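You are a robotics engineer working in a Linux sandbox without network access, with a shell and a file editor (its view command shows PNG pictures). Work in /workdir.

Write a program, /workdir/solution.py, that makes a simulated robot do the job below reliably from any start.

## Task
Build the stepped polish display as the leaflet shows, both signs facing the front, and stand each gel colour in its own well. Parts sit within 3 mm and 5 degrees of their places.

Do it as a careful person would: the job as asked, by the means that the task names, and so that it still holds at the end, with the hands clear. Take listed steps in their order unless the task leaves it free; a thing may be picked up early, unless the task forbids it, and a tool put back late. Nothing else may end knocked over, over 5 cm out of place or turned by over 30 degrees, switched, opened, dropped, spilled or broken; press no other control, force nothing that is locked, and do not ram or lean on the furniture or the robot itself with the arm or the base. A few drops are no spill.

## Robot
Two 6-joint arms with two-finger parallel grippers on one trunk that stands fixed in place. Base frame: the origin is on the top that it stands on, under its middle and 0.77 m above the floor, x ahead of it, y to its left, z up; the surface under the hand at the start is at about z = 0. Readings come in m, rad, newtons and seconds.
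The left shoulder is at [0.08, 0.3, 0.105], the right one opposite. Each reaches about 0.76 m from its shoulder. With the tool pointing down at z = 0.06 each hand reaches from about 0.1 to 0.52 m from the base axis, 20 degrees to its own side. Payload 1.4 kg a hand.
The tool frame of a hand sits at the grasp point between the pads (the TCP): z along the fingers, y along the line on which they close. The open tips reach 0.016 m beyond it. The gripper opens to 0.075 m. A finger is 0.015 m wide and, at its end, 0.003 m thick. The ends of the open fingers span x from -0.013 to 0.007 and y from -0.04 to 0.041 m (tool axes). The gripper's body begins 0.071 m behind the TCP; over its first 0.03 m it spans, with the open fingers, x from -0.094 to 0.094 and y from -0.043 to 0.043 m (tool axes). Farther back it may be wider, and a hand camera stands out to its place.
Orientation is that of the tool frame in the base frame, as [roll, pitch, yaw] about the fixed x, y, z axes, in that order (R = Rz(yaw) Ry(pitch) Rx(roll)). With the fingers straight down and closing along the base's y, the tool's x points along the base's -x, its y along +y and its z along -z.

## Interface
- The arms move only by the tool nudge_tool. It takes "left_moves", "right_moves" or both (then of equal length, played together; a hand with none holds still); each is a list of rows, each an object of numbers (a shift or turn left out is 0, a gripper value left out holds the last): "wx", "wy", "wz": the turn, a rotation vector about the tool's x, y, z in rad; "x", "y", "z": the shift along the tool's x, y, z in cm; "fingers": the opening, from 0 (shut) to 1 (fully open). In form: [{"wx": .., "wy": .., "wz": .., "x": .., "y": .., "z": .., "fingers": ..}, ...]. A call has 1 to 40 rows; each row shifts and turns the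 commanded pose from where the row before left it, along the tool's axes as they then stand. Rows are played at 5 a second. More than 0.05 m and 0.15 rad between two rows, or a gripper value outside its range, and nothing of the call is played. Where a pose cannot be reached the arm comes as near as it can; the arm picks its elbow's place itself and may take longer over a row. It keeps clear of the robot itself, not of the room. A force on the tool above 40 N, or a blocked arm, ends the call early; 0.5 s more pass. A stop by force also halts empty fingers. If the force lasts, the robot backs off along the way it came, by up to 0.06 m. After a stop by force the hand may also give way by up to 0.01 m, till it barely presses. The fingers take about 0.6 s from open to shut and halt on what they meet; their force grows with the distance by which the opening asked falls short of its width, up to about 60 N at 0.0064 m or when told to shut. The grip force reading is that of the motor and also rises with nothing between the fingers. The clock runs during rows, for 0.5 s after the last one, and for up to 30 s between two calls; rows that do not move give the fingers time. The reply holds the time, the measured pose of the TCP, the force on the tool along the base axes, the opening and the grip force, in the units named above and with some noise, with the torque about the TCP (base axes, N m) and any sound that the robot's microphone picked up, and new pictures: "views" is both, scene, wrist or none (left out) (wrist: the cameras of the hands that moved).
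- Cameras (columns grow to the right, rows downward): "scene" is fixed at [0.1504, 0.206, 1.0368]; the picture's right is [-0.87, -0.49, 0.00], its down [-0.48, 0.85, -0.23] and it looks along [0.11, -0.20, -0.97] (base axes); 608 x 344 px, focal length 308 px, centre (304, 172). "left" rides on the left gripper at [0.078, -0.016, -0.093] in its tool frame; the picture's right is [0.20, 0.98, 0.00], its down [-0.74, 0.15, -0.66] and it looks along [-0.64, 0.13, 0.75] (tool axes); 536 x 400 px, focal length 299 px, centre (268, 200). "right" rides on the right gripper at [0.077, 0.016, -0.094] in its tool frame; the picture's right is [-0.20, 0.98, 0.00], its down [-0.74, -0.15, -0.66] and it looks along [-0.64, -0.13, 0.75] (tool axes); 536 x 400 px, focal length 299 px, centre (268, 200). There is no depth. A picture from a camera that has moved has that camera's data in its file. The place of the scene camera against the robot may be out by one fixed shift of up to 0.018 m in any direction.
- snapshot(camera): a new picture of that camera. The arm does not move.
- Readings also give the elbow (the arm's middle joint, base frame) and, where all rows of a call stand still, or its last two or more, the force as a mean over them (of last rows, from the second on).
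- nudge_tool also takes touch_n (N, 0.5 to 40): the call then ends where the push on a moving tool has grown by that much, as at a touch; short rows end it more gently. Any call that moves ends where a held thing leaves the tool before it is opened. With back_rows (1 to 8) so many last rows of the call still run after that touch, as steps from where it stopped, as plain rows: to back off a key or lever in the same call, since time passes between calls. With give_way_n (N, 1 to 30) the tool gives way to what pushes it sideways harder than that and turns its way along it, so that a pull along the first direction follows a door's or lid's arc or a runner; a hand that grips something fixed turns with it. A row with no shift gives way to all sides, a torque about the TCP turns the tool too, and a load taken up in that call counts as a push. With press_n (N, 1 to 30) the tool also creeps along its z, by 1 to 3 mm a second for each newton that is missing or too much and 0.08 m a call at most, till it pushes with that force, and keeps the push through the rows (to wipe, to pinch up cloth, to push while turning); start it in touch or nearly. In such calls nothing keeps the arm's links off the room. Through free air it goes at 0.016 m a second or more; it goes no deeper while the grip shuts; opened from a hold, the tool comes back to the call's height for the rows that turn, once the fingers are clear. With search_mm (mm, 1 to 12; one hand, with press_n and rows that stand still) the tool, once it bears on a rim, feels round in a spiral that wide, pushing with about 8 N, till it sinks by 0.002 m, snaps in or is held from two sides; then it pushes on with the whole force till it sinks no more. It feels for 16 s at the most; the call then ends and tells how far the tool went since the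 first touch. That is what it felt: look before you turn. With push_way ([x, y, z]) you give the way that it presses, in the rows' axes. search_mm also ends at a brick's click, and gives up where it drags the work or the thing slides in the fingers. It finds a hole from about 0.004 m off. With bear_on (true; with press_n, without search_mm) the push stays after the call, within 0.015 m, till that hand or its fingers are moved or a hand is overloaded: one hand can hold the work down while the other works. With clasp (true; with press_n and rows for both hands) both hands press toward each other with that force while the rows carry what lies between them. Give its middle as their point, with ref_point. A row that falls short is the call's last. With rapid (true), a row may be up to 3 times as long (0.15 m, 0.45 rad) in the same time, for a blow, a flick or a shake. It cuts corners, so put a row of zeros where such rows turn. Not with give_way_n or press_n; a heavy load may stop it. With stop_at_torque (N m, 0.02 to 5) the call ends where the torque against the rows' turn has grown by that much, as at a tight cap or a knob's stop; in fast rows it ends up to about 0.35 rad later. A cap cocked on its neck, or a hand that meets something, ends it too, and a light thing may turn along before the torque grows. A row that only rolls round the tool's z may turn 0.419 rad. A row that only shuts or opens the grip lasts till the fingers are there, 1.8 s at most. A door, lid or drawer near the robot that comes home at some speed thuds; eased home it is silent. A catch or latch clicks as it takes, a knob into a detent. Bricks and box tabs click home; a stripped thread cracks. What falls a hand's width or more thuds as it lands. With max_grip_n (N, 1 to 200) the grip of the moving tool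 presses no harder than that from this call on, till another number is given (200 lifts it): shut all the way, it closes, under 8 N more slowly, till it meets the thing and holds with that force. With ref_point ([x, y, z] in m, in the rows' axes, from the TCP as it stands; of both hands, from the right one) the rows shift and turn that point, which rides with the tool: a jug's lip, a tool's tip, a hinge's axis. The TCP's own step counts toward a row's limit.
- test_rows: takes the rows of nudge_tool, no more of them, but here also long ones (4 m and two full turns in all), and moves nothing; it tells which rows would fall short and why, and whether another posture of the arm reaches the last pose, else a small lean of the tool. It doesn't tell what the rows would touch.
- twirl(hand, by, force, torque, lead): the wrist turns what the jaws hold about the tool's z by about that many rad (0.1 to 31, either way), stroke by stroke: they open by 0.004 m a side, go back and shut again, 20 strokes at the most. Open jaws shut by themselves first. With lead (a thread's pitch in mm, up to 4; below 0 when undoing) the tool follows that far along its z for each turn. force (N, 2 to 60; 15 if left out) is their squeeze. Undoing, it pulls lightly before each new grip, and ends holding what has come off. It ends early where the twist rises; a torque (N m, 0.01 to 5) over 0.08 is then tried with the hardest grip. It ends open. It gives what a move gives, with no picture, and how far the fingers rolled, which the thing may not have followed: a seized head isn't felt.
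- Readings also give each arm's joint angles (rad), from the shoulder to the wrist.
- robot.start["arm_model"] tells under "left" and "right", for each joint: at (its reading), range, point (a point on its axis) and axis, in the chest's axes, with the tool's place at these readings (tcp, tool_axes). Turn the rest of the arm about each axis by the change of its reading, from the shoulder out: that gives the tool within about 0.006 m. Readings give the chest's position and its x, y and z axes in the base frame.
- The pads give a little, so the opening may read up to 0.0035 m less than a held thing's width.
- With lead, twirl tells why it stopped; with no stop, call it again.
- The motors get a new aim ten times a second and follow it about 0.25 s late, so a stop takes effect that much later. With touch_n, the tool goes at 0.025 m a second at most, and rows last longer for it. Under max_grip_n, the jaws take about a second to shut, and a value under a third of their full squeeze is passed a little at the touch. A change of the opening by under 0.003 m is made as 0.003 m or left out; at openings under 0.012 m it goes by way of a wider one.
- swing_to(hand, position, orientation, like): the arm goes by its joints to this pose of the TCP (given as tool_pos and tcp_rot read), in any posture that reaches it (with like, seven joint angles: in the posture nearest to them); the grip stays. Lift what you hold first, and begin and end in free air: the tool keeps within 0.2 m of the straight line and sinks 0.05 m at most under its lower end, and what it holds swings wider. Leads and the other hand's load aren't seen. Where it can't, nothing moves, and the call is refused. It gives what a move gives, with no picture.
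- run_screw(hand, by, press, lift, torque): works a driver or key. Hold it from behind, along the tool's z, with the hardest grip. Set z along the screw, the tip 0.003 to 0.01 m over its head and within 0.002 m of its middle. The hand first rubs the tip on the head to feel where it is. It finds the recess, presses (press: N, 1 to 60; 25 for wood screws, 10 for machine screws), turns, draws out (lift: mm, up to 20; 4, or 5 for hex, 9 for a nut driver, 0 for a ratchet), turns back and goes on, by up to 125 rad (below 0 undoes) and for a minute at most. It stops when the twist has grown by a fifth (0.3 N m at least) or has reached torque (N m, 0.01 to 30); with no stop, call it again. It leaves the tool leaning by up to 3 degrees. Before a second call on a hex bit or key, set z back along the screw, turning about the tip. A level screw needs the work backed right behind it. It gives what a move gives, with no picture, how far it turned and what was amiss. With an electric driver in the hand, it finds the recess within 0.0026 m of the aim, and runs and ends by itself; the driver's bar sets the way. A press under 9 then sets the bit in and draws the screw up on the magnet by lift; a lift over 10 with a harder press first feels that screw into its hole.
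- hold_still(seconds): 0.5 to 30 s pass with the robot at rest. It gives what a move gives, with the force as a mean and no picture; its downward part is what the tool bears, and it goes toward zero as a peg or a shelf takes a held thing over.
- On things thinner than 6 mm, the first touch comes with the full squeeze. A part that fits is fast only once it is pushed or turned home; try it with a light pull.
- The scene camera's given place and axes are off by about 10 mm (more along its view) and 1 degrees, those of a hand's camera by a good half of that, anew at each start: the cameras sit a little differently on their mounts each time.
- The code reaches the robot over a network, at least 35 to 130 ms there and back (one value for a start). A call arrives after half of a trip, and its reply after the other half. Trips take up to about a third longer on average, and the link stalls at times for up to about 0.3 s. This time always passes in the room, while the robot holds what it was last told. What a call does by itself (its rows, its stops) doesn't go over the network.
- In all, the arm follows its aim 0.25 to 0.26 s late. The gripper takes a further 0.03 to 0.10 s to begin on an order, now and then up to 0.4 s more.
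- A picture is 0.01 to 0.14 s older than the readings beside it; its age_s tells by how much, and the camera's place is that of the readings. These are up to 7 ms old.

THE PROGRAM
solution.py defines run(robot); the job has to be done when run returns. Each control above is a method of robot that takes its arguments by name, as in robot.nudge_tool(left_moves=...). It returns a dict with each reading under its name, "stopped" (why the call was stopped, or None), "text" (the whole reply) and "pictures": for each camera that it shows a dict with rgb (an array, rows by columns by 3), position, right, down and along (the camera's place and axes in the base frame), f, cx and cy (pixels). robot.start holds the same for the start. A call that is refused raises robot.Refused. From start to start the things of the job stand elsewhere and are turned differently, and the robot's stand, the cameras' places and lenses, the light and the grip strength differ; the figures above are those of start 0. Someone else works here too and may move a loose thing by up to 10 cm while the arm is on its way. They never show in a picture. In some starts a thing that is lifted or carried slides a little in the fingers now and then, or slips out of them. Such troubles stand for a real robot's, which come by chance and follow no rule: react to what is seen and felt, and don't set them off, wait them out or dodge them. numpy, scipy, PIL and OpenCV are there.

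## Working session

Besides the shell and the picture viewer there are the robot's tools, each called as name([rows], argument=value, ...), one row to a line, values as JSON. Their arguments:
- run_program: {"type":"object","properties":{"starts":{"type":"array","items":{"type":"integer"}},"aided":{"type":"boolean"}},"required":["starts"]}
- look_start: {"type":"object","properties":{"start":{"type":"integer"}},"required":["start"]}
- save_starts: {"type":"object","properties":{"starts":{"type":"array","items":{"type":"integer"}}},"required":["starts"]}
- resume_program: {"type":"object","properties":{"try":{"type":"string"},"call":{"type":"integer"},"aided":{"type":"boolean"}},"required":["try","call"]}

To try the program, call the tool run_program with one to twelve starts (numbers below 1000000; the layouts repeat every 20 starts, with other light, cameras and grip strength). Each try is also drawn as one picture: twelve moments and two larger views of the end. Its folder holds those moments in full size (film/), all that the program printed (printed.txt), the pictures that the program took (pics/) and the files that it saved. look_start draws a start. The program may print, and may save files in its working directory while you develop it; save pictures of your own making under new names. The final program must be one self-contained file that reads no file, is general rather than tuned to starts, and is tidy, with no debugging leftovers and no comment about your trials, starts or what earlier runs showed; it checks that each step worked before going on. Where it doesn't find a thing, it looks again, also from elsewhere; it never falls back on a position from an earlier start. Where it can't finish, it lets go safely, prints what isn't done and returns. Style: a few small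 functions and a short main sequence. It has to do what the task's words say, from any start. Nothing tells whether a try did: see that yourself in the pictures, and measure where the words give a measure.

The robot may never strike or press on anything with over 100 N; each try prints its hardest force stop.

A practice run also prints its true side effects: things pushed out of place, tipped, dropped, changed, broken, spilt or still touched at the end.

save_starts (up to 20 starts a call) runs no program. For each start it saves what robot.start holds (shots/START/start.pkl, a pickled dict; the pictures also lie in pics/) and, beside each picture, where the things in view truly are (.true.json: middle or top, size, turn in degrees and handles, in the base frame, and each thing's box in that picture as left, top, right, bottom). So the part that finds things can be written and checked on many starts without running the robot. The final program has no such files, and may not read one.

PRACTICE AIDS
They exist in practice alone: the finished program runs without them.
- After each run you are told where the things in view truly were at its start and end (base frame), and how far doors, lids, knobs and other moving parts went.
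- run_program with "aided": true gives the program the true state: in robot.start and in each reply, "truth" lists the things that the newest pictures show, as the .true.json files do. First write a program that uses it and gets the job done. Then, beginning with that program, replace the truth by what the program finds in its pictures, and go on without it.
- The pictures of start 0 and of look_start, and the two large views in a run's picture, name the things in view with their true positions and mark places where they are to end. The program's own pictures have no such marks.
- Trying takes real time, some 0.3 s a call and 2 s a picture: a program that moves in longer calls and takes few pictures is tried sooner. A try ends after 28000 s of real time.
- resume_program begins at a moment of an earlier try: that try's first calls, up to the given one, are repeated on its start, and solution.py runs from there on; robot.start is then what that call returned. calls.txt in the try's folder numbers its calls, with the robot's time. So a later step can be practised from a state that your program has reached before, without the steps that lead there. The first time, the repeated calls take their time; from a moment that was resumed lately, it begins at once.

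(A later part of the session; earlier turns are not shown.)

```bash
cd /workdir && cat src/e_calib.py src/f_way.py src/g_find.py
```

```text
# ---------------------------------------------------------------- getting to know the arms

def calibrate_camera(arm, pictures):
    """Find where the camera sits on the hand, from the open fingers that all its pictures share."""
    mean = dict(pictures[0], rgb=np.mean([picture["rgb"] for picture in pictures], axis=0))
    shot = Shot(mean, arm.camera, [])
    snap([shot], arm.camera, arm.fingers, grid(*[span(21, 1.5)] * 3), 2)
    arm.camera.doubt = spread(5, .35)
    fit([shot], arm.fingers, (6, 4, 3, 2, 2))
    arm.camera.doubt = np.zeros(6)
    if min(body.support for body in arm.fingers) < .5:
        raise Failed(f"the {arm.name} camera does not show its fingers")


def calibrate_joints(sightings):
    """Fit the arms' errors to sightings (arm, angles, base seen from the tool); gives the base's pose."""
    arms = list(dict.fromkeys(arm for arm, _, _ in sightings))

    def soften(misses):
        return (misses / (1 + (misses ** 2).mean(-1, keepdims=True) / 6) ** .4).ravel()

    def cost(x):
        own, bases = x.reshape(len(arms), 21), {}
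        for arm, values in zip(arms, own):
            arm.adopt(values[3:])
            bases[arm] = at(*values[:2], 0, values[2])
        misses = [offset(bases[arm], arm.truly(angles) @ seen) for arm, angles, seen in sightings]
        return np.r_[soften(misses / spread(.7, .17)), soften(2 * (own[0, :3] - own[-1, :3]) * [1, 1, 3]),
                     own[:, 3:].ravel()]

    guesses = [arm.truly(angles) @ seen for arm, angles, seen in sightings]
    guess = min(guesses, key=lambda T: sum(min(norm(offset(T, U) / spread(3, 1)), 30) for U in guesses))
    x = np.ravel([np.r_[guess[:2, 3], heading(guess), arm.errors] for arm in arms])
    x = least_squares(cost, x, max_nfev=25).x
    cost(x)
    return at(*x[-21:-19], 0, x[-19])


def calibrate(views):
    """Find the base in these views (arm, picture) and the arms' errors with it; None unless the views agree."""
    sightings, base = {}, None
    for anywhere in (True, False, False):
        for k, (arm, picture) in enumerate(views):
            if k not in sightings:
                shot = arm.recall(picture)
                for thing in find_base(shot)[:1] if anywhere or base is None else [Body(base, spread(15, 3), BASE)]:
                    if hone([shot], thing, 15, () if anywhere else (.6, -.6)) > .92 and thing.seen > 300:
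                        sightings[k] = arm, arm.angles, inv(arm.pose) @ thing.pose
        if sightings:
            base = calibrate_joints(list(sightings.values()))
    misses = [norm(offset(base, arm.truly(angles) @ seen)[:3]) for arm, angles, seen in sightings.values()]
    seen_by = [arm for arm, _, _ in sightings.values()]
    LOG('calibration', np.array(misses))
    return base if min(seen_by.count(arm) for arm, _ in views) > 2 and max(misses) < 6 else None


def find_base(shot, doubt=spread(25, 5)):
    places = grid(np.arange(130, 460, 6), span(160, 6), [0])
    return search([shot], BASE, places, np.arange(-180, 180, 4.), doubt, 5, 6)


# ---------------------------------------------------------------- finding a way

class Cell:
    """The arms and all that is known of the things on the table."""

    def __init__(self, robot):
        self.left, self.right = self.arms = Arm(robot, "left"), Arm(robot, "right")
        self.base, self.lane, self.loose, self.built, self.vacated = None, None, [], {}, []

    @property
    def things(self):
        return [thing for thing in [self.base, *self.built.values(), *self.loose] if thing]

    @property
    def display(self):
        return [self.base, *self.built.values()]

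    def other(self, arm):
        return self.right if arm is self.left else self.left

    def without(self, *bodies):
        return [thing for thing in self.things if thing not in bodies]

    def shot(self, arm):
        return arm.shot(self.things + self.other(arm).gripper)


def clearances(cloud, poses, things):
    """How near these points of a hand come to the table, the robot and the things at each pose, up to 20 mm."""
    things = things + [Body(at(80, y), shape=SHOULDER) for y in (-300, 300)]
    placed = [(inv(thing.pose), thing.shape, apply(thing.pose, thing.shape.corners)) for thing in things]
    boxes = np.array([(corners.min(0) - 20, corners.max(0) + 20) for _, _, corners in placed])
    for T in poses:
        points = apply(T, cloud)
        near = ((boxes[:, 0] < points.max(0)) & (boxes[:, 1] > points.min(0))).all(1)
        yield min([20, points[:, 2].min()] + [shape.distance(apply(back, points))
                                              for back, shape, _ in itertools.compress(placed, near)])


def rate(arm, poses, opening, obstacles, least=2):
    """How awkward these poses are for the arm: infinite if out of reach or too near to something."""
    slack = min(arm.motors(T)[1] for T in poses)
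    room = min(clearances(arm.cloud(opening), poses, obstacles)) if slack > .02 + .01 * least else least
    return -min(slack / .2, 1) - 2 * min(room / 10, 1) if room > least else np.inf


def choose(cell, options):
    """The plan of the cheapest option (cost, arm, poses, plan) that the robot finds in reach; the other arm parks."""
    for cost, arm, poses, plan in sorted(options, key=lambda option: option[0])[:12]:
        if cost < np.inf:
            park(cell, cell.other(arm))
            if arm.can_reach(poses):
                LOG('chose', arm.name, cost, P(poses[-1]))
                return plan


def raised(arm, T, rise, back):
    """The pose higher and nearer to the arm's foot, leaning as much more as its reach needs."""
    T = pose(up(rise)[:3, 3] + back * (arm.pivots[0] - T[:3, 3]) * [1, 1, 0]) @ T
    for lean in (0, 10, 20, 30):
        leaning = moved(T, [0, 0, 0, 0, -lean * DEG, 0])
        if arm.motors(leaning)[1] > .04:
            break
    return leaning


def go(cell, arm, goal, opening=None):
    """Swing to the goal by the shortest of several ways that keeps the hand and its load clear."""
    cloud = arm.cloud(max(arm.width, opening or 0))
    if arm.load:
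        cloud = np.vstack([cloud] + [apply(inv(arm.pose) @ up(-sag) @ arm.load.pose, arm.load.shape.cloud)
                                     for sag in (0, 10)])
    obstacles, ends = cell.without(arm.load) + cell.other(arm).gripper, (arm.expected, goal)
    rooms, best, way = list(clearances(cloud, ends, obstacles)), -7, None
    detours = [(0, 0), (30, 0), (60, 0), (100, 0), (30, .25), (70, .25), (120, .25), (150, 0), (60, .45), (150, .4)]
    for pair in sorted(itertools.product(detours, repeat=2), key=lambda pair: np.sum(np.multiply(pair, [1, 300]))):
        stops = [raised(arm, T, *detour) for T, detour in zip(ends, pair) if detour[0]] + [goal]
        solved = [arm.motors(T) for T in stops]
        if min(slack for _, slack in solved) <= 0:
            continue
        angles, margin = [arm.angles] + [q for q, _ in solved], np.inf
        poses = [arm.truly(q) for a, b in zip(angles, angles[1:])
                 for q in np.linspace(a, b, int(50 * abs(b - a).max()) + 2)]
        for T, room in zip(poses, clearances(cloud, poses, obstacles)):
            wanted = min(15, *[r - 1 + .15 * norm((T - end)[:3, 3]) for r, end in zip(rooms, ends)])
            margin = min(margin, room - wanted if room > min(3, min(rooms) - 1) else -np.inf)
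            if margin <= best:
                break
        if margin > best:
            best, way = margin, stops
        if best >= 0:
            break
    LOG('go', arm.name, P(ends[0]), P(goal), best, np.round(rooms)) if best < 0 else 0
    if way is None:
        raise Failed(f"no free way for the {arm.name} hand")
    arm.travel(*way, opening=opening)


def mirrored(arm, x, y, z, yaw, lean):
    """A pose of the left hand, or its mirror image for the right one."""
    return tool(x, arm.side * y, z, -arm.side * yaw, lean)


def park(cell, arm, place=None):
    """Have the hand wait at this place, or else on its own side."""
    place = mirrored(arm, 230, 300, 200, 10, 22) if place is None else place
    if norm(offset(arm.pose, place) / spread(25, 8)) > 1:
        go(cell, arm, place, None if arm.load else 75)


def view_from(cell, views, opening):
    """A shot from the handiest of these poses, by either free hand."""
    plan = choose(cell, [(rate(arm, [T], opening, cell.things) + .01 * k, arm, [T], (arm, T))
                         for k, T in enumerate(views) for arm in cell.arms if not arm.load])
    if not plan:
        raise Failed("no hand can look there")
    go(cell, *plan, opening)
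    return cell.shot(plan[0])


# ---------------------------------------------------------------- the kinds of parts, and finding them

@dataclasses.dataclass
class Feel:
    """One step of feeling a part into its seat."""
    end: int  # 1 for the end that is far from the camera, -1 for the near one
    rim: float  # height over the seat at which that end may catch
    start: tuple  # where it begins, along and across the part; SAME is where the last step left the far end
    search: tuple = None  # how widely it pecks, along and across; without this it slides along


@dataclasses.dataclass
class Kind:
    shape: Shape
    count: int
    floor: float  # height of its foot while it is loose
    yaws: np.ndarray  # turns to search for
    turns: tuple  # turns that leave it as it was
    grasps: list  # poses of the hand on it, each with a cost
    width: float  # of the closed hand
    opening: float
    half: float  # from its middle to the ends that are felt in
    feels: list
    loose: np.ndarray  # doubt of its pose while loose
    snug: np.ndarray  # and once seated
    play: tuple = (2, 2, 2)  # and of its slide along and down the jaws and its pivot in them, where pictures tell
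    slope: float = 7  # how much higher the near end is held
    shy: float = 0  # how far it keeps to the front on its way down
    spare: float = 0  # how much wider the hand opens to fetch it
    trust: float = .6  # the share of its edges that a picture must show

    @property
    def depth(self):
        return self.feels[0].rim


SAME = np.nan
LYING = spread((8, 8, 0), (0, 0, 2.5))
PANELS = Kind(PANEL, 2, floor=4, yaws=np.arange(0, 360, 5.), turns=(0,),
              grasps=[(tool(0, -11, 48, 90, 30), 0), (tool(0, 22, 58, 90, 45), 1.2)],
              width=5.5, opening=22, half=80, slope=8,
              feels=[Feel(1, 10, (-3, 0), (.3, 1)), Feel(-1, 10, (3.5, SAME), (0, 1))],
              loose=spread((8, 8, .3), (.1, 3, 2.5)), snug=spread(.25, (.1, 2, .15)))
SHELVES = Kind(SHELF, 3, floor=12, yaws=np.arange(0, 180, 4.), turns=(0, 180),
               grasps=[(tool(x, 0, 19, 0, lean), .02 * abs(x) + .01 * lean)
                       for x in (-21, 0, 21, 42, 63) for lean in (0, 12, 24)],
               width=41.5, opening=54, half=95, shy=8,
               feels=[Feel(1, 16, (0, 0), (1, 1)), Feel(-1, 16, (SAME, SAME), (1, 1))],
               loose=LYING, snug=spread((.8, .3, .2), (.3, .1, .15)))
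HEADERS = Kind(HEADER, 1, floor=4, yaws=np.arange(0, 180, 3.), turns=(0,),
               grasps=[(tool(0, 0, 46, yaw, lean), .08 * lean) for yaw in (0, 180) for lean in (25, 35, 39)],
               width=3.5, opening=20, spare=6, half=95, play=(.24, 2, 2), slope=5.5,
               feels=[Feel(1, 30, (0, 4), (1.5, 0)), Feel(-1, 30, (SAME, 4), (1.2, 0)),
                      Feel(1, 20, (0, 0), (0, 1.3)), Feel(-1, 20, (0, SAME), (0, 1.3)),
                      Feel(1, 10, (0, SAME)), Feel(-1, 10, (SAME, SAME))],
               loose=spread((8, 8, .3), (3, .1, 2.5)), snug=spread((.7, .3, .2), (1.5, .1, .15)))
PRICES = Kind(PRICE, 1, floor=4, yaws=np.arange(0, 180, 6.), turns=(0,),
              grasps=[(tool(0, 0, 32, yaw, lean), .01 * lean) for yaw in (0, 180) for lean in (0, 12, 24)],
              width=3.5, opening=14, spare=12, half=40, play=(1, 0, 0), slope=6, shy=7.5, trust=.45,
              feels=[Feel(1, 10, (-4, 0), (.3, 1)), Feel(-1, 10, (3.5, SAME), (0, 1))],
              loose=spread((8, 8, .3), (3, .1, 2.5)), snug=spread(.3, (1, .3, .4)))
BOTTLES = Kind(BOTTLE, 12, floor=4, yaws=np.zeros(1), turns=range(0, 360, 15),
               grasps=[(tool(0, 0, 60, 0, lean), .1 * abs(lean - 30)) for lean in (0, 28, 35)],
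               width=16.5, opening=34, half=14, slope=0, shy=4, trust=.5,
               feels=[Feel(1, 12, (0, 0), (1, 1))],
               loose=spread((6, 6, .5), 0), snug=spread(.6, (.5, .5, 0)))
SIDE_VIEWS = ((260, 170, 230, 26, -105), (260, 210, 230, 26, -70), (260, 370, 230, 26, -105),
              (200, 450, 230, 26, 105), (270, 330, 230, 26, 80), (230, 300, 215, 18, 0))


def showing(shot, thing, spots):
    """The pixels of those spots of the thing that nothing else hides."""
    points = apply(thing.pose, spots)
    return shot.index(points[shot.in_view(points, skip=thing)])


def lettering(shots, sign):
    """How much lettering the pictures show on the sign's front, less that on its back."""
    total = 0
    for shot in shots:
        eye = apply(inv(sign.pose), shot.camera.pose[:3, 3])
        letters = shot.coloured(is_lettered)[showing(shot, sign, sign.shape.looks[is_lettered])]
        total -= (letters - .2).sum() * eye[1] / norm(eye)
    return total


def colour_misses(shots, bottle, names):
    """How unlike each of the named colours the bottle looks."""
    spots = grid((-3, 3), (-3, 3), (20, 28, 50, 58, 66))
    pixels = np.vstack([shot.image[showing(shot, bottle, spots)] for shot in shots])
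    seen = np.median(pixels, 0) if len(pixels) else np.full(3, 128)
    return [norm(np.log((seen + 15) / np.add(COLOURS[name], 15))) ** 2 for name in names]


def overlaps(thing, other):
    return other.shape.distance(apply(inv(other.pose) @ thing.pose, [thing.shape.cloud.mean(0)])) < 15


def identify(cell, shots, side):
    """Add the loose things that these shots show on one side of the table."""
    known, hands = cell.things, [shot.blockers for shot in shots]
    for kind in (PANELS, SHELVES, BOTTLES, HEADERS, PRICES):
        wanted = kind.count - sum(thing.shape is kind.shape for thing in cell.things)
        step = 4 if kind is BOTTLES else 6
        places = grid(np.arange(130, 520, step), side * np.arange(60, 660, step), [kind.floor])
        for thing in search(shots, kind.shape, places, kind.yaws, kind.loose, 3, wanted and wanted + 5):
            if wanted and thing.merit > .42 and not any(overlaps(thing, other) for other in cell.things):
                cell.loose.append(thing)
                wanted -= 1
        for shot, hand in zip(shots, hands):
            shot.blockers = hand + cell.things
    new = cell.without(*known)
    for thing in new:
        if is_lettered in thing.shape.looks and lettering(shots, thing) < 0:
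            thing.local = thing.local @ at(yaw=180)
    bottles = [thing for thing in new if thing.shape is BOTTLE]
    names = [name for name in COLOURS if all(thing.colour != name for thing in known)]
    misses = np.reshape([colour_misses(shots, bottle, names) for bottle in bottles], (len(bottles), len(names)))
    for i, j in zip(*linear_sum_assignment(misses)):
        bottles[i].colour = names[j]
    LOG('hues', _hues(misses, names)) if bottles else 0
    LOG('found', *['\n   %s %s %.2f' % (NAME(t), P(t.pose), t.merit) for t in new], shots=shots[:3], things=new)


def take_stock(cell, arm, shift=0):
    """Look over this arm's side of the table from several places, and note afresh what is there."""
    park(cell, cell.other(arm))
    shots = []
    for x, y, z, lean, roll in SIDE_VIEWS:
        place = at(x - abs(shift) / 2, arm.side * (y + shift), z)
        view = tool(*place[:3, 3], arm.bearing(place), lean) @ at(yaw=arm.side * roll)
        if rate(arm, [view], 75, cell.things) < -2:
            go(cell, arm, view, 75)
            shots.append(arm.still(arm.picture()))
    cell.loose = [thing for thing in cell.loose if thing.parent or thing.pose[1, 3] * arm.side < 0]
    identify(cell, shots, arm.side)


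def find(cell, kind, colour):
    """The loose parts of this kind; looks again and from elsewhere if none is known."""
    for shift, arm in itertools.product((0, -45, 45), cell.arms[::-1]):
        parts = [thing for thing in cell.loose if thing.shape is kind.shape and thing.colour == colour]
        if parts:
            return [part for part in parts if part.parent] or parts
        take_stock(cell, arm, shift)
    raise Failed("it was not found")


def read_sign(cell, kind, sign):
    """Look at a sign's face, to learn where its ends are and which side is lettered."""
    views = [level(sign.pose) @ at(yaw=side + turn) @ tool(0, -back, z, 90, lean)
             for turn in (0, -30, 30) for side in (0, 180) for back, z, lean in ((35, 100, 25), (90, 65, 35))]
    shot = view_from(cell, views, 75)
    sign.doubt = np.maximum(sign.doubt, kind.loose)
    hone([shot], sign, 24)
    LOG('read', P(sign.pose), sign.support, sign.seen, lettering([shot], sign), shots=[shot], things=[sign])
    if sign.support < kind.trust:
        raise Failed("it is not where it was")
    if lettering([shot], sign) < 0:
        sign.local = sign.local @ at(yaw=180)
    sign.doubt = spread((kind.play[0], 2, .3), (1.5, .1, 1))
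```

```bash
cd /workdir && cat src/h_hand.py
```

```text
# ---------------------------------------------------------------- taking and placing

def reach_for(cell, arm, thing, grasp, opening, trust=.6):
    """Bring the open hand down to the grasp, looking twice on the way; if it lands on the thing, try beside."""
    planned = thing.pose
    go(cell, arm, up(50) @ planned @ grasp, opening)
    for reach, rise in ((15, 26), (5, 20)):
        shot = cell.shot(arm)
        hone([shot], thing, reach)
        LOG('reach', P(thing.pose), thing.support, thing.seen, shots=[shot], things=[thing])
        if thing.support < trust or norm(offset(planned, thing.pose)[:3]) > 22:
            raise Failed("it is not where it was")
        arm.settle(up(rise) @ thing.pose @ grasp, 0, 1)
    for aside in (0, 1.5, -1.5, 3, -3):
        goal = thing.pose @ grasp @ at(y=aside)
        arm.settle(up(15) @ goal, .8, 2)
        LOG('  over', offset(goal, arm.pose) / spread(1, 1))
        arm.slide(goal, 4)
        LOG('  down', offset(goal, arm.pose) / spread(1, 1))
        if arm.pose[2, 3] < goal[2, 3] + 5:
            return
        arm.slide(up(20) @ goal, 4)
    raise Failed("the fingers did not get round it")


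def take(arm, thing, grasp, width, opening, play=(2, 2, 2)):
    """Close the hand; the thing then rides in the jaws, where it can only slide and pivot between the pads."""
    arm.grip(0)
    slip = offset(thing.pose @ grasp, arm.pose)
    LOG('take', arm.width, slip / spread(1, 1))
    if abs(arm.width - width) > 3.2:
        arm.grip(opening)
        raise Failed("the fingers missed it")
    upright = inv(grasp) @ level(grasp)
    doubt = spread((play[0], .12, play[1]), (.15, play[2], .15))
    jaws = Body(moved(np.eye(4), -slip * [1, 0, 1, 0, 1, 0]) @ upright, doubt, parent=arm)
    thing.local, thing.doubt, thing.parent, thing.home = inv(grasp @ upright), np.zeros(6), jaws, None
    arm.load, arm.grasped = thing, (arm.pose, arm.width, opening)


def see_load(cell, arm):
    """Fit the held part, which may have slid and pivoted between the pads, until it rests; gives the last shot."""
    part, jaws = arm.load, arm.load.parent
    pivots = [np.r_[0, 0, 0, 0, angle * DEG, 0] for angle in sorted(span(16 * (jaws.doubt[4] > 0), 4), key=abs)]
    shifts = grid(span(6 * jaws.doubt[0], 1.5), [0], np.arange(-27, 7, 1.5) if jaws.doubt[2] else [0])
    for _ in range(3):
        shot, was = cell.shot(arm), jaws.local
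        best_fit([shot], [part], jaws, pivots, shifts, bonus=.13)
        LOG('held', part.support, part.seen, offset(was, jaws.local) / spread(1, 1), shots=[shot], things=[part])
        if norm(offset(was, jaws.local)[:3]) < 3:
            break
    return shot


def watch_load(cell, arm):
    """Learn from the other hand's view of it where the ends of a held sign are against the display."""
    other, part = cell.other(arm), arm.load
    park(cell, other, pose(cell.base.pose[:3, 3]) @ mirrored(other, -60, 110, 190, 15, 40))
    shot, seen = cell.shot(other), part.double(cell.base, spread((3, 0, 3), (0, 2, 0)))
    snap([shot], other, cell.display, grid(*[span(9, 1.5)] * 3), 2)
    fit([shot], cell.display)
    if best_fit([shot], [seen] + cell.display, seen, [np.zeros(6)], grid(span(9, 1), [0], span(9, 1))) > .7:
        LOG('watch', offset(part.pose, seen.pose) / spread(1, 1), [round(t.support, 2) for t in cell.display + [seen]], shots=[shot], things=cell.display + [seen])
        arm.local = holding(arm, seen.pose)


def let_go(arm, opening, doubt):
    """Open the hand; a side panel stays pressed down meanwhile, so that it does not tip in its slot."""
    if arm.load.shape is not PANEL:
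        arm.relax()
    arm.load.attach(None, doubt)
    arm.load = None
    arm.grip(opening)


def holding(arm, T):
    """The tool pose that brings the held thing to T."""
    return T @ inv(arm.load.pose) @ arm.pose


def displaced(seat, tip, far, near):
    """The pose that leaves a part's ends, at plus and minus tip, this far from their places."""
    return seat @ pose(np.add(far, near) / 2, rot(np.cross(tip, np.subtract(far, near)) / (2 * tip @ tip)))


def astray(part, seat, point):
    """How far this point of the part is from its place, in the seat's axes."""
    return apply(inv(seat) @ part.pose, point) - point


def sight(cell, arm, afresh=False):
    """Learn from the pictures where the held part is against the display."""
    shot, part, base = see_load(cell, arm), arm.load, cell.base
    was = base.local
    if afresh:
        align(shot, base, cell.display)
    fit([shot], cell.display + [part], (6, 4, 3, 2, 2))
    LOG('align', [round(t.support, 2) for t in cell.display + [part]], shots=[shot], things=cell.display + [part])
    if support(cell.display) < .5:
        raise Failed("the display is not where it was")
    if part.shape is HEADER:
        watch_load(cell, arm)
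    if not afresh:  # what has changed since is play in the arm
        arm.local, base.local = was @ inv(base.local) @ arm.local, was


def feel_in(cell, arm, kind, seat, tip, feel, spots):
    """Press one end of the held part on the rim at spot after spot until it sinks, looking in between."""
    def command(spot, height):
        far, near = np.r_[spot, height], np.r_[spot, height + kind.slope]
        if feel.end < 0:
            far, near = np.r_[astray(arm.load, seat(), tip)[:2], feel.rim - 6], far
            far = far + tip * (tip @ (near - far)) / (tip @ tip)
        return arm.aim(holding(arm, displaced(seat(), tip, far, near)))

    bias = np.zeros(2)
    for k, spot in enumerate(spots):
        lifted, pressed = command(spot + bias, feel.rim + 2.5), command(spot + bias, feel.rim - 4)
        if feel.search:
            arm.play(arm.line(arm.command, lifted, 4) + [lifted] + arm.line(lifted, pressed, 2.3))
        else:
            arm.play(arm.line(arm.command, pressed, 1) + [pressed])
        miss = astray(arm.load, seat(), feel.end * tip) - np.r_[spot, feel.rim]
        LOG('    peck', feel.end, feel.rim, miss + np.r_[spot, 0], spot, arm.force)
        if not -1.3 < miss[2] < 3:
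            return miss[2] < 0
        bias = np.clip(bias - .5 * miss[:2], -2, 2)
        if feel.search and k % 2 == 0:
            sight(cell, arm)
            LOG('      seen', astray(arm.load, seat(), feel.end * tip) - [0, 0, feel.rim])
    return False


def push_home(arm, seat, tip):
    """Press the held part down where it stands, harder and with more of a wiggle until it is home."""
    ends = np.array([astray(arm.load, seat, end) for end in (tip, -tip)]) * [1, 1, 0]
    for extra, wiggle, gap in ((2, 0, 1.2), (4, 0, 1.8), (6, 1.5, 2.5), (8, 2.5, 5)):
        goal = arm.aim(holding(arm, displaced(seat, tip, *ends - [0, 0, extra])))
        round_it = [pose(point) @ goal for point in circle(0, wiggle, 0, 8) if wiggle]
        arm.play(arm.line(arm.command, goal, 3) + round_it + [goal])
        LOG('  push', astray(arm.load, seat, tip), astray(arm.load, seat, -tip), arm.force)
        if max(astray(arm.load, seat, end)[2] for end in (tip, -tip)) < gap:
            return True
    return False


def sound(arm, seat, tip, spot, slope):
    """Learn how low a part hangs in the hand, by standing its far end on a surface at this spot."""
    def lower(height):
        arm.slide(holding(arm, up(height) @ displaced(seat, tip, spot, spot + [0, 0, slope])), 2.5)

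    lower(7)
    lower(-6)
    LOG('  sound', astray(arm.load, seat, tip) - spot, arm.force)
    arm.load.local = arm.load.local @ up(spot[2] - astray(arm.load, seat, tip)[2])
    lower(7)


def line_up(cell, arm, kind, seat, tip, start):
    """Bring the held part just over its seat, by sight."""
    front = -(inv(seat()) @ cell.base.pose)[:3, 1] * kind.shy
    for height, shyness, afresh in ((7, .3, True), (3, .05, False)):
        sight(cell, arm, afresh)
        LOG('   is', offset(seat(), arm.load.pose) / spread(1, 1))
        if afresh and not arm.load.parent.doubt[2]:
            sound(arm, seat(), tip, np.r_[start, kind.depth] + front, kind.slope)
        hover = np.r_[start, kind.depth + height] + shyness * front
        arm.settle(holding(arm, displaced(seat(), tip, hover, hover + [0, 0, kind.slope])), .6, 2)


def insert(cell, arm, kind, seat, scatter):
    """Line the held part up, feel its far end in, then its near end, and push it home."""
    facing = (inv(arm.load.pose) @ arm.pose)[:3, 0] * [-1, -1, 0]
    facing = facing / norm(facing)
    tip, axes, turns = kind.half * facing, np.array([facing[:2], [-facing[1], facing[0]]]), np.arange(16)
    spiral = scatter * turns[:, None] ** .5 * np.c_[np.cos(2.4 * turns), np.sin(2.4 * turns)]
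    to_and_fro = np.outer(np.r_[0:13:1.4, 13:-16:-1.4, -16:16:1.4], [1, 0])
    line_up(cell, arm, kind, seat, tip, kind.feels[0].start @ axes)
    for feel in kind.feels:
        start = np.where(np.isnan(feel.start), axes @ astray(arm.load, seat(), tip)[:2], feel.start)
        spots = start + (spiral * feel.search if feel.search else to_and_fro)
        if not feel_in(cell, arm, kind, seat, tip, feel, spots @ axes):
            return False
    return push_home(arm, seat(), tip)


def align(shot, base, mates):
    """Shift the display to where this shot shows it."""
    snap([shot], base, mates, grid(span(8, 1), span(8, 1), [0]), 2)


def approaches(arm, kind, T, grasp, rise, obstacles, least=2):
    """An option for each way round in which the hand can come down on a part at T."""
    for turn in kind.turns:
        poses = [up(z) @ T @ at(yaw=turn) @ grasp for z in (rise, rise / 2, 0)]
        twist = abs(wrap(heading(poses[0]) + 180 - arm.bearing(poses[0])))
        yield rate(arm, poses, kind.opening, obstacles, least) + (twist / 120) ** 2, arm, poses, at(yaw=turn)


def plan_grasp(cell, kind, parts, seat):
    """The nearest and handiest of these parts, with an arm and a grasp that also suit the seat."""
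    for arm in sorted(cell.arms, key=lambda arm: -arm.side * parts[0].pose[1, 3]):
        options = []
        for grasp, cost in kind.grasps:
            cost += min(way[0] for way in approaches(arm, kind, seat, grasp, kind.depth + 20, cell.without(*parts)))
            for part in parts if cost < np.inf else ():
                options += [(cost + own + .02 * part.pose[0, 3], arm, poses, (arm, part, turn, grasp))
                            for own, _, poses, turn in approaches(arm, kind, part.pose, grasp, 50, cell.without(part))]
        plan = choose(cell, options)
        if plan:
            return plan


def pick_up(cell, kind, arm, part, turn, grasp):
    loose = part.parent is None
    opening = kind.opening + kind.spare * loose
    part.local = part.local @ turn
    reach_for(cell, arm, part, grasp, opening, kind.trust)
    take(arm, part, grasp, kind.width, opening, kind.play)
    if loose:
        cell.vacated.append((kind.shape, level(part.pose)))
    arm.slide(up(16) @ arm.pose, 4)
    arm.slide(up(24) @ arm.pose)
    shot = see_load(cell, arm)
    LOG('colour', part.colour, sorted(zip(np.round(colour_misses([shot], part, COLOURS), 2), COLOURS))[:3]) if part.colour else 0
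    return arm


def free_spots(cell, kind, part):
    """Places where a shelf or a bottle can be put aside, the handiest first."""
    spots = [spot for shape, spot in cell.vacated if shape is kind.shape and kind in (SHELVES, BOTTLES)]
    spots += [cell.base.pose @ at(x, -138) for x in (65, 0, -65) if kind is BOTTLES]
    spots.sort(key=lambda spot: -norm(spot[:2, 3] - [80, -300]) if kind is BOTTLES else spot[0, 3])
    return [spot for spot in spots if min(clearances(part.shape.cloud, [up(13) @ spot], cell.without(part))) > 12]


def turn_for(cell, arm, kind, T, rise):
    """The way round in which the hand can best bring its load down to T, if there is one."""
    grasp = inv(arm.load.pose) @ arm.pose
    return choose(cell, approaches(arm, kind, T, grasp, rise, cell.without(arm.load), -1))


def set_down(cell, arm, kind, spots):
    """Stand the held part on the first of these spots that is in reach."""
    part = arm.load
    for spot in spots:
        turn = turn_for(cell, arm, kind, spot, 30)
        if turn is not None:
            go(cell, arm, holding(arm, up(30) @ spot @ turn))
            see_load(cell, arm)
            arm.settle(holding(arm, up(10) @ spot @ turn), 1, 2)
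            arm.slide(holding(arm, up(-1) @ spot @ turn), 3)
            let_go(arm, kind.opening, kind.loose)
            part.local = at(*part.pose[:2, 3], spot[2, 3], heading(part.pose))
            arm.slide(up(40) @ arm.pose, 8)
            return
    raise Failed("its place is out of reach")


def fetch(cell, kind, parts, seat):
    """Pick up one of these parts for the seat, moving it first if it lies awkwardly; gives the arm."""
    part = parts[0]
    if isinstance(kind.shape, Sign) and part.parent is None:
        read_sign(cell, kind, part)
    plan = plan_grasp(cell, kind, parts, seat)
    for spot in [] if plan else free_spots(cell, kind, part):
        move = plan_grasp(cell, kind, [part], spot)
        if move:
            set_down(cell, pick_up(cell, kind, *move), kind, [spot])
            plan = plan_grasp(cell, kind, [part], seat)
        if plan:
            break
    if not plan:
        raise Failed("no grasp fits")
    return pick_up(cell, kind, *plan)


def place(cell, arm, kind, seat):
    """Put the held part in its seat and let go."""
    part = arm.load
    turn = turn_for(cell, arm, kind, seat(), kind.depth + 20)
    if turn is None:
        set_down(cell, arm, kind, free_spots(cell, kind, part))
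        raise Failed("it has to be taken afresh")
    above = pose(cell.base.pose[:3, :3] @ [0, -kind.shy, kind.depth + 20])
    go(cell, arm, holding(arm, above @ seat() @ turn))
    for scatter in (.42, .6, .8):
        if insert(cell, arm, kind, lambda: seat() @ turn, scatter):
            let_go(arm, kind.opening, kind.loose)
            part.local = seat()
            arm.slide(up(kind.depth + 20) @ arm.pose, 8)
            return
        arm.slide(up(kind.depth + 10 - astray(part, seat(), np.zeros(3))[2]) @ arm.pose, 4)
        arm.slide(holding(arm, above @ seat() @ turn), 4)
    raise Failed("it did not go in")
```

```bash
cd /workdir && cat src/i_base.py src/j_job.py; cat ex19.py; cat empty.py
```

```text
# ---------------------------------------------------------------- the base

SURVEY = ((205, 125, 165, 48, 12), (190, 140, 125, 45, 26), (220, 70, 130, 5, 5),
          (171, 45, 150, 81, 19), (290, 125, 125, 105, 0), (270, 70, 150, 155, -32))
OVERVIEW = ((205, 125, 215, 48, 16), (200, 60, 215, 10, 18), (280, 170, 215, 80, 18))


def survey(cell):
    """Look at the middle of the table with both hands; gives the base and the free lane it lies in."""
    arms, views = cell.arms, []
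    for arm in arms:
        park(cell, arm)
    for arm in arms:
        for view in SURVEY:
            arm.travel(mirrored(arm, *view))
            views.append((arm, arm.picture()))
        park(cell, arm)
        calibrate_camera(arm, [picture for owner, picture in views if owner is arm])
    resting = [arm.reading for arm in arms]
    base = calibrate(views)
    lane = None if base is None else free_lane(views, base[1, 3])
    for arm, reading in zip(arms, resting):
        arm.locate(reading)
    if base is None:
        raise Failed("the base was not found")
    for arm in arms:
        arm.doubt = spread(1.5, .35)
    cell.base, cell.lane = Body(base, LYING, BASE), lane


def locate_base(cell):
    """Look for the base, with all that stands on it, from above."""
    base, mates = cell.base, cell.display
    for view, arm in itertools.product(OVERVIEW, [arm for arm in cell.arms if not arm.load]):
        park(cell, cell.other(arm))
        go(cell, arm, mirrored(arm, *view), 75)
        shot, was = cell.shot(arm), base.local
        for guess in [was] + [level(thing.pose) for thing in find_base(shot, LYING)[:3]]:
            base.local = guess
            align(shot, base, mates)
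            fit([shot], mates)
            LOG('locate', P(base.pose), base.support, base.seen, support(mates), shots=[shot], things=mates)
            if support(mates) > .75 and sum(mate.seen for mate in mates) > 200:
                return
        base.local = was
    raise Failed("the base was not found")


def free_lane(views, middle):
    """The right and left limits of the bare wood between the trays."""
    across, wood = np.arange(-300, 300, 2.), []
    points = grid(across, np.arange(220, 400, 6), [4])[:, [1, 0, 2]]
    for arm, picture in views:
        shot = arm.recall(picture)
        r, g, b = shot.image[shot.index(points)].T
        wood.append(np.where(shot.in_view(points), np.where((r > 1.15 * b) & (g > b), 1, -1), 0))
    taken = across[(np.sum(wood, 0).reshape(len(across), -1) < 0).mean(1) > .3]
    return max([-300, *taken[taken < middle - 80]]), min([300, *taken[taken > middle + 80]])


def rim_grasps():
    """One finger in a long slot and one outside the base."""
    for side, y, facing, lean in itertools.product((-1, 1), (8, -45, 60), (90, -90), (0, 15)):
        yield tool(side * 109.25, y, 25, facing, lean), .02 * lean + .004 * abs(y - 8)


def plan_stroke(cell, start, goal, pivot):
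    """The arm, grasp and way that bring the base nearest to its goal in one go."""
    turn = wrap(heading(goal) - heading(start))
    turns = [turn + 90 * k for k in sorted(range(-4, 5), key=lambda k: abs(wrap(90 * k))) if abs(turn + 90 * k) < 215]
    for turn in turns:
        way, options = [start, up(55) @ start], []
        if abs(turn) > 12:
            way += [at(*pivot, 55, heading(start) + share * turn) for share in np.linspace(0, 1, 7)]
        way += [at(*goal[:2, 3], height, heading(start) + turn) for height in (55, 0)]
        for arm, (grasp, cost) in itertools.product(cell.arms, rim_grasps()):
            poses = [T @ grasp for T in way[1:2] + way]
            options.append((cost + rate(arm, poses, 26, cell.loose), arm, poses, (arm, grasp, way)))
        plan = choose(cell, options)
        if plan:
            return plan
    raise Failed("the base cannot be reached")


def turn_base(cell):
    """Set the base down between the trays with its front to the robot."""
    base, lane = cell.base, cell.lane
    goal = at(255, np.clip(np.clip(np.mean(lane), -40, 30), lane[0] + 130, lane[1] - 130), 0, -90)
    pivot = 255, max(lane[0] + 166, np.mean(lane))
    for _ in range(5):
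        if norm(offset(base.pose, goal) / spread(10, 4)) < 1:
            base.doubt = spread((2, 2, 0), (0, 0, .7))
            return
        arm, grasp, way = plan_stroke(cell, base.pose, goal, pivot)
        reach_for(cell, arm, base, grasp, 25.5)
        take(arm, base, grasp, 21.5, 25.5)
        for start, end in zip(way[:-2], way[1:-1]):
            count = int(norm(offset(start, end) / spread(25, 16))) + 1
            for k in range(1, count + 1):
                arm.slide(moved(start, offset(start, end) * k / count) @ grasp)
                arm.learn(1)
        arm.lead = np.zeros(6)
        arm.slide(way[-1] @ grasp, 5)
        let_go(arm, 25.5, LYING)
        base.local = at(*base.pose[:2, 3], 0, heading(base.pose))
        arm.slide(up(50) @ arm.pose, 10)
        if hone([cell.shot(arm)], base, 12) < .7:
            raise Failed("the base is not where it was put")
    raise Failed("the base did not come to its place")


# ---------------------------------------------------------------- the job

ROWS = "front shelf", "middle shelf", "back shelf"
SIDES = "left side panel", "right side panel"
LEAFLET = (  # stage by stage, each part's name, kind, place on the base, and the parts that carry it
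    [(name, PANELS, at(x, 8, 6), ()) for name, x in zip(SIDES, (-95, 95))],
    [(name, SHELVES, at(0, y + 8, z + 6), SIDES) for name, (y, z) in zip(ROWS, STEPS)],
    [("header sign", HEADERS, at(0, 77, 141), SIDES), ("price sign", PRICES, at(0, -87, 6), ())],
    [(name, BOTTLES, at(x, STEPS[row][0] + 8, STEPS[row][1] + 10), (ROWS[row],))
     for name, (row, x) in zip(COLOURS, itertools.product((2, 1, 0), WELLS))])
ASKEW = spread(2.5, 2.5)
FRONT_VIEWS = tool(0, -20, 205, 90, 35), tool(-75, -75, 150, 50, 25), tool(75, -75, 150, 130, 25)


def seat_of(cell, kind, home, carriers):
    """A place on the base, shifted with the parts that carry it."""
    shifts = []
    for part in (cell.built[name] for name in carriers):
        point = apply(inv(part.home), home[:3, 3] + [0, 0, kind.depth])
        point[0] *= part.shape is SHELF
        shifts.append(apply(part.local, point) - apply(part.home, point))
    return cell.base.pose @ pose(np.mean(shifts or [np.zeros(3)], 0)) @ home


def view_display(cell, view):
    """A shot from this place over the base, with the display fitted to it."""
    shot = view_from(cell, [cell.base.pose @ at(y=-back) @ view for back in (0, 20, 40)], 20)
    align(shot, cell.base, cell.display)
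    fit([shot], cell.display)
    LOG('view', [round(t.support, 2) for t in cell.display], shots=[shot], things=cell.display)
    return shot


def sits(shot, part, kind):
    """Whether the shot shows this part in its place."""
    if part.seen > 30 and part.support < .8:
        stray = part.double(part.parent, ASKEW)
        if hone([shot], stray, 10, (1, -1, 2, -2)) > max(part.support + .15, kind.trust):
            part.local, part.support = stray.local, stray.support
    eye = apply(inv(part.parent.pose), shot.camera.pose[:3, 3])
    seen, wanted = (apply(T, part.shape.corners) - eye for T in (part.local, part.home))
    misfit = (norm(np.cross(seen, wanted), axis=1) / norm(seen, axis=1)).max()  # across the line of sight
    LOG('  sits', NAME(part), part.support, part.seen, misfit, offset(part.home, part.local) / spread(1, 1))
    return part.seen > 30 and part.support > kind.trust and misfit < 3.5


def confirm(cell, steps, *first):
    """See that these parts are in their places; one that no view shows there counts as loose again."""
    shots, doubtful = [], {name: kind for name, kind, *_ in steps}
    for shot in itertools.chain(first, (view_display(cell, view) for view in FRONT_VIEWS)):
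        shots.append(shot.fix_to(cell.base))
        doubtful = {name: kind for name, kind in doubtful.items() if not sits(shot, cell.built[name], kind)}
        if not doubtful:
            return
        restore({cell.built[name]: cell.built[name].home for name in doubtful})
    for name, kind in doubtful.items():
        part = cell.built.pop(name)
        part.attach(cell.base, ASKEW)
        if hone(shots, part, 12, (1, -1, 2, -2)) < kind.trust:
            part.attach(None, kind.loose)
        LOG('astray', P(part.pose), part.support, part.seen, shots=shots[:3], things=[part])
        cell.loose.append(part)
    raise Failed(f"the {name} does not sit in its place")


def build(cell, name, kind, home, carriers):
    """Fetch a part, put it in its place, and see that it stays there."""
    seat = functools.partial(seat_of, cell, kind, home, carriers)
    LOG('=====', name)
    arm = next((arm for arm in cell.arms if arm.load), None)
    arm = arm or fetch(cell, kind, find(cell, kind, name if kind is BOTTLES else None), seat())
    part = arm.load
    place(cell, arm, kind, seat)
    part.attach(cell.base, kind.snug, home)
    cell.loose.remove(part)
    cell.built[name] = part
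    shot = cell.shot(arm)
    align(shot, cell.base, cell.display)
    fit([shot], cell.display)
    LOG('free', shots=[shot], things=cell.display)
    confirm(cell, [(name, kind)], shot)


def complete(cell, stage):
    for step in stage:
        if step[0] not in cell.built:
            build(cell, *step)
    confirm(cell, stage)


def withdraw(cell, arm):
    """Lift the hand out of where it was working, and note if its load is gone."""
    if arm.load and arm.width < arm.grasped[1] - 2:
        cell.loose = [thing for thing in cell.loose if thing is not arm.load]
        arm.load.attach(None, LYING)
        arm.load = None
        arm.grip(arm.grasped[2])
    for rise in (20, 20):
        if rate(arm, [up(rise) @ arm.pose], arm.width, []) < np.inf:
            arm.slide(up(rise) @ arm.pose, 6)
    park(cell, arm)


def recover(cell):
    """After a mishap, get the hands clear and look at everything afresh."""
    for arm in cell.arms:
        withdraw(cell, arm)
    if cell.base:
        if cell.base.parent is None:
            locate_base(cell)
        for arm in cell.arms[::-1]:
            if not arm.load:
                take_stock(cell, arm)


def persist(cell, action, *arguments):
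    """Do a step, and try again while it goes wrong no more than six times without progress."""
    setbacks = []
    while True:
        try:
            if setbacks:
                recover(cell)
            return action(cell, *arguments)
        except Failed as trouble:
            LOG('FAILED', action.__name__, trouble)
            setbacks.append(len(cell.built))
            if setbacks.count(setbacks[-1]) > 6:
                raise


def put_back(cell, arm):
    """Return the hand's load to where it was taken from."""
    place, _, opening = arm.grasped
    go(cell, arm, up(40) @ place)
    arm.settle(up(16) @ place, .6, 3)
    arm.slide(place, 3)
    let_go(arm, opening, LYING)


def finish(cell):
    """Leave both hands empty and clear of the work."""
    for arm in cell.arms:
        with contextlib.suppress(Failed, arm.robot.Refused):
            if arm.load:
                withdraw(cell, arm)
            if arm.load:
                put_back(cell, arm)
            withdraw(cell, arm)


def run(robot):
    cell = Cell(robot)
    try:
        persist(cell, survey)
        for arm in cell.arms[::-1]:
            persist(cell, take_stock, arm)
        persist(cell, turn_base)
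        for stage in LEAFLET:
            persist(cell, complete, stage)
        print("The display is finished.")
    except (Failed, robot.Refused) as trouble:
        missing = [name for stage in LEAFLET for name, *_ in stage if name not in cell.built]
        print(f"Stopped, because {trouble}. Not done:", ", ".join(missing) or "the last check")
    finish(cell)

_insert=insert;_done={}
def insert(cell,arm,kind,seat,scatter):
    n=_done[id(kind)]=_done.get(id(kind),0)+1
    if (kind is HEADERS or kind is PRICES) and n==1 or kind is SHELVES and n==2:
        LOG('FAULT')
        facing = (inv(arm.load.pose) @ arm.pose)[:3, 0] * [-1, -1, 0];facing/=norm(facing)
        tip=kind.half*facing
        global push_home
        ph=push_home;push_home=lambda *a:True
        k=dataclasses.replace(kind,feels=kind.feels[:4 if kind is HEADERS else 1])
        ok=_insert(cell,arm,k,seat,scatter);push_home=ph
        if not ok: _done[id(kind)]-=1;return False
        if kind is HEADERS: far=near=np.r_[-8*facing[:2],8]
        elif kind is PRICES: far,near=np.r_[-5*facing[:2],1],np.r_[-5*facing[:2],8]
        else: far,near=np.r_[0,0,3],np.r_[0,0,14]+[0,3,0]
        arm.slide(holding(arm,displaced(seat(),tip,far+[0,0,4],near+[0,0,4])),2)
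        arm.slide(holding(arm,displaced(seat(),tip,far,near)),2)
        return True
    return _insert(cell,arm,kind,seat,scatter)
LEAFLET=LEAFLET[:3]
```

```bash
cd /workdir && cat slips.py; grep -n "TROUBLE" runs/*/log.txt | grep -i "left the tool" | cut -c1-260; echo; python3 slips.py 045; python3 slips.py 044; ls runs | wc -l
```

```text
import sys,re,glob
for r in sorted(sum([glob.glob('runs/%s*'%a) for a in sys.argv[1:]],[])):
    try: L=open(r+'/log.txt').read().split('\n')
    except FileNotFoundError: continue
    name=''
    for l in L:
        if '=====' in l: name=l[7:]
        if re.match(r'#\d+ held',l):
            v=[float(x) for x in re.findall(r'-?\d+\.\d*',l)]
            if v[0]<.55 or max(abs(x) for x in v[1:])>3: print(r[5:],name,l.strip())
        if re.search('FAILED|TROUBLE|CRASH',l): print(r[5:],name,l.strip()[:150])
runs/034_start0/log.txt:27: TROUBLE left stopped in row 2 (left hand): the held thing left the tool; the commanded pose is now the measured one (361.9 26.7 93.2 y116.6 t162.9) (358.8 32.5 91.3 y120.6 t162.8)
runs/041_start0/log.txt:212: TROUBLE left stopped in row 10 (left hand): the held thing left the tool; the commanded pose is now the measured one (244.0 179.0 167.5 y91.1 t159.9) (291.1 -4.9 129.9 y89.4 t157.2)
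runs/043_start4/log.txt:29: TROUBLE left stopped in row 3 (left hand): the held thing left the tool; the commanded pose is now the measured one (348.4 16.2 64.9 y110.2 t177.4) (347.1 14.9 65.9 y110.2 t177.2)
runs/044_start18/log.txt:141: TROUBLE left stopped in row 3 (left hand): the held thing left the tool; the commanded pose is now the measured one (170.4 363.7 68.5 y-81.6 t178.3) (171.5 361.8 69.8 y-81.8 t178.2)
runs/045_start29/log.txt:56: TROUBLE right stopped in row 4 (right hand): the held thing left the tool; the commanded pose is now the measured one (348.9 46.1 64.7 y-82.5 t165.5) (348.2 47.2 68.6 y-83.0 t164.9)
runs/046_start21/log.txt:45: TROUBLE right stopped in row 33 (right hand): the held thing left the tool; the commanded pose is now the measured one (260.7 30.7 81.5 y-179.8 t153.8) (261.4 30.0 78.4 y-179.5 t154.2)

045_start21 left side panel FAILED complete the left side panel does not sit in its place
045_start21 header sign #69 held 0.72 130 [-0.    0.02  3.62 -0.14 -0.46 -0.07]
045_start21 price sign #108 held 0.73 49 [-0.39  0.06  2.68  0.03  7.54  0.02]
045_start26 header sign #55 held 0.83 107 [-0.    0.13  4.92  0.16 -0.3   0.02]
045_start27 header sign #59 held 0.98 121 [0.   0.16 4.26 0.07 0.19 0.1 ]
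045_start27 price sign #72 held 0.73 52 [ 1.29 -0.   -5.21  0.06 -3.85 -0.01]
045_start27 price sign FAILED complete the price sign does not sit in its place
045_start27 price sign FAILED complete no grasp fits
045_start27 price sign FAILED complete no grasp fits
045_start27 price sign FAILED complete no grasp fits
045_start27 price sign FAILED complete no grasp fits
045_start27 price sign FAILED complete no grasp fits
045_start27 price sign FAILED complete no grasp fits
045_start28 left side panel FAILED complete the left side panel does not sit in its place
045_start28 right side panel FAILED complete the right side panel does not sit in its place
045_start28 front shelf #56 held 0.99 191 [ -1.43   0.07 -11.77   0.03   0.29  -0.08]
045_start28 header sign #111 held 0.92 132 [-0.15  0.03  5.54  0.01 -0.04  0.12]
045_start28 header sign FAILED complete it did not go in
045_start28 header sign #147 held 0.92 134 [ 0.    0.04 -4.47 -0.05  1.17  0.09]
045_start29  FAILED turn_base it is not where it was
045_start29  TROUBLE right stopped in row 4 (right hand): the held thing left the tool; the commanded pose is now the measured one (348.9 46.1 64.7 y-82.5 t165.5) 
045_start29  FAILED turn_base the right arm did not get there: stopped in row 4 (right hand): the held thing left the tool; the commanded pose is now the measured 
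045_start29 header sign #64 held 0.78 132 [-0.08  0.13  4.79  0.12 -0.59  0.07]
045_start29 black #114 held 0.88 174 [ 2.17  0.03  2.47  0.01  3.58 -0.  ]
045_start29 green #123 held 0.66 166 [-3.27 -0.02 -0.43 -0.09 -0.74  0.  ]
045_start29 green #125 held 0.82 166 [ 4.98  0.05  2.48  0.05  2.21 -0.  ]
045_start31 header sign #71 held 0.79 89 [ 0.    0.13  4.25  0.05  0.48 -0.03]
045_start31 white #96 held 0.9 125 [-1.79  0.05 -4.59 -0.05  2.84  0.  ]
045_start33 left side panel FAILED complete the left side panel does not sit in its place
045_start33 header sign #72 held 0.92 143 [-0.19  0.03  4.84  0.04 -0.23  0.05]
044_start14 header sign #51 held 0.88 138 [ 0.11  0.14  3.55 -0.03 -0.2   0.1 ]
044_start15 left side panel FAILED complete the left side panel does not sit in its place
044_start15 left side panel FAILED complete the left side panel does not sit in its place
044_start15 right side panel FAILED complete the right side panel does not sit in its place
044_start15 header sign #95 held 0.73 107 [-0.31 -0.11  4.5  -0.3  -1.69  0.02]
044_start16 grey #117 held 0.71 163 [-1.72  0.15 -0.7   0.11 -3.33  0.  ]
044_start16 grey #118 held 0.8 164 [ 0.19  0.13  0.58  0.13  4.17 -0.01]
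044_start16 green #141 held 0.87 166 [-0.39  0.12 -6.49  0.07  3.31  0.  ]
044_start17 header sign #60 held 0.83 146 [-0.05 -0.01 -6.04 -0.03  0.2  -0.04]
044_start17 red #153 held 0.87 172 [-0.61  0.15 -5.27  0.22  1.1  -0.01]
044_start18 left side panel FAILED complete the left side panel does not sit in its place
044_start18 front shelf TROUBLE left stopped in row 3 (left hand): the held thing left the tool; the commanded pose is now the measured one (170.4 363.7 68.5 y-81.6 t178.3) (
044_start18 front shelf FAILED complete the left arm did not get there: stopped in row 3 (left hand): the held thing left the tool; the commanded pose is now the measured one
044_start18 front shelf #48 held 0.93 175 [ 0.55  0.03 -0.62 -0.01  3.77  0.04]
044_start18 header sign #76 held 0.88 132 [-0.    0.16  3.22  0.12 -0.01 -0.01]
044_start18 header sign #78 held 0.94 126 [-0.28 -0.03 -4.02 -0.1   0.76  0.1 ]
044_start19 price sign #87 held 0.93 54 [ 0.21  0.03 -2.23  0.12 -3.41  0.03]
044_start19 teal #144 held 0.86 182 [ -0.05   0.1  -12.66   0.12   2.08  -0.  ]
116
```

```bash
cd /workdir && grep -n -B14 -A6 "left the tool" runs/046_start21/log.txt | cut -c1-220; echo ------; grep -n -A22 "===== left side" runs/045_start21/log.txt | cut -c1-200 | head -40
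```

```text
31-#5 reach (257.3 -31.1 0.0 y0.2 t0.0) 0.95 247
32-#6 reach (257.5 -30.7 0.0 y0.1 t0.0) 0.92 220
33-   over [ -3.98  -0.4  -15.05   0.05  -0.04  -0.19]
34-   down [-0.15 -0.04  0.01  0.06 -0.05 -0.07]
35- take 21.4 [-0.32 -0.86  0.07  0.17  0.07 -0.07]
36- ===== left side panel
37- chose right -1.08 (207.1 -478.4 51.9 y-165.0 t150.0)
38-#7 reach (220.9 -475.9 3.9 y-74.8 t0.0) 0.92 249
39-#8 reach (220.5 -476.2 3.9 y-74.8 t0.0) 0.88 244
40-   over [ -7.6    0.38 -12.76  -0.02   0.05  -0.35]
41-   down [-0.11 -0.53 -0.34  0.02  0.1   0.27]
42- take 5.3 [ 0.15 -0.46  0.36  0.11 -0.01  0.21]
43-#9 held 0.92 136 [ 0.01  0.02 -0.3   0.08  0.61 -0.01]
44- chose right -2.73 (248.6 55.4 53.9 y-180.0 t150.6)
45: TROUBLE right stopped in row 33 (right hand): the held thing left the tool; the commanded pose is now the measured one (260.7 30.7 81.5 y-179.8 t153.8) (261.4 30.0 78.4 y-179.5 t154.2)
46: FAILED complete the right arm did not get there: stopped in row 33 (right hand): the held thing left the tool; the commanded pose is now the measured one
47-#10 locate (250.4 -39.4 0.0 y-90.0 t0.0) 0.98 607 0.98
48- hues orange 0.01/1.25 pink 0.03/1.10 yellow 0.06/2.19 teal 0.05/1.55 white 0.01/1.10 brown 0.01/0.95 purple 0.01/1.26 green 0.00/1.63 red 0.02/0.95 black 0.00/1.77 blue 0.02/1.26 grey 0.01/1.14
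49-#11 found 
50-   PANEL (230.8 -523.9 3.9 y-75.2 t0.1) 0.67 
51-   orange (361.0 -247.8 3.6 y0.0 t0.0) 0.80 
52-   pink (305.1 -307.6 3.9 y0.0 t0.0) 0.78 
------
36: ===== left side panel
37- chose right -1.08 (206.8 -478.3 51.9 y-165.1 t150.0)
38-#7 reach (221.0 -476.5 3.9 y-74.9 t0.1) 0.94 253
39-#8 reach (220.2 -476.7 3.9 y-74.9 t0.1) 0.86 243
40-   over [ -7.1   -0.01 -13.02  -0.23  -0.09   0.26]
41-   down [-0.32 -0.32  0.24 -0.02 -0.18  0.1 ]
42- take 5.5 [ 0.21 -0.1   1.09 -0.02 -0.18  0.1 ]
43-#9 held 0.87 135 [-0.49  0.08 -0.29  0.24  0.52  0.01]
44- chose right -2.73 (247.5 55.5 53.2 y179.6 t150.3)
45-#10 held 0.91 131 [-0.29 -0.06 -0.29 -0.1  -2.96  0.11]
46-#11 align [1.0, 0.92]
47-    is [ 0.49 -7.71 26.06 -3.31 -0.61  0.28]
48-#12 held 0.9 140 [ 0.02 -0.01 -0.03 -0.02 -0.01 -0.01]
49-#13 align [1.0, 0.9]
50-    is [-0.43 -5.5  19.99 -3.06 -0.23  0.05]
51-     peck 1 10 [-0.15 -3.41 -1.94] [-0.01 -3.  ] [ 0.2 -0.1 -0.8]
52-     peck -1 10 [-0.13  0.31 -3.55] [-0.13  3.5 ] [ 1.8  1.7 -1.1]
53-   push [-0.85  0.88  0.51] [0.24 0.88 0.42] [-0.4  0.3  0.9]
54-#14 free
55-   sits left side panel 0.93 244 13.86 [ 2.47  6.65 -1.38  2.01  4.03  0.02]  
56- chose right -2.74 (230.2 -37.7 205.0 y179.9 t145.0)
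57-#15 view [1.0, 0.17]
58-   sits left side panel 0.98 223 15.67 [-3.43  2.53 -0.01  1.72 -4.21 -0.06]  
--
88: ===== left side panel
89- chose left -0.41 (247.6 62.0 53.5 y-177.9 t148.0)
90-#21 reach (260.8 53.9 5.3 y-90.4 t5.4) 0.92 217
91-#22 reach (260.7 54.3 5.9 y-90.1 t5.4) 0.94 254
92-   over [ -7.53  -1.41 -13.43   0.05  -0.03   0.17]
93-   down [-0.67 -0.38  0.02 -0.   -0.1   0.08]
94- take 5.3 [ 0.54 -0.26  0.79 -0.12  0.33 -0.21]
95-#23 held 0.9 150 [ 0.95  0.05  1.    0.13 -0.54 -0.14]
96- chose left -2.81 (247.4 55.1 52.1 y179.7 t149.8)
97-#24 held 0.78 151 [ 0.22  0.01  0.16  0.12 -0.09 -0.06]
98-#25 align [1.0, 0.81]
99-    is [-4.19 -3.36 27.28 -0.3   0.22 -0.47]
100-#26 held 0.97 151 [-0.09 -0.04  0.01 -0.02  0.25 -0.01]
101-#27 align [0.99, 0.97]
102-    is [-0.85 -3.21 19.35 -2.92  0.29 -0.11]
103-     peck 1 10 [ 0.67 -2.84 -3.29] [ 0. -3.] [0.1 0.  0. ]
```

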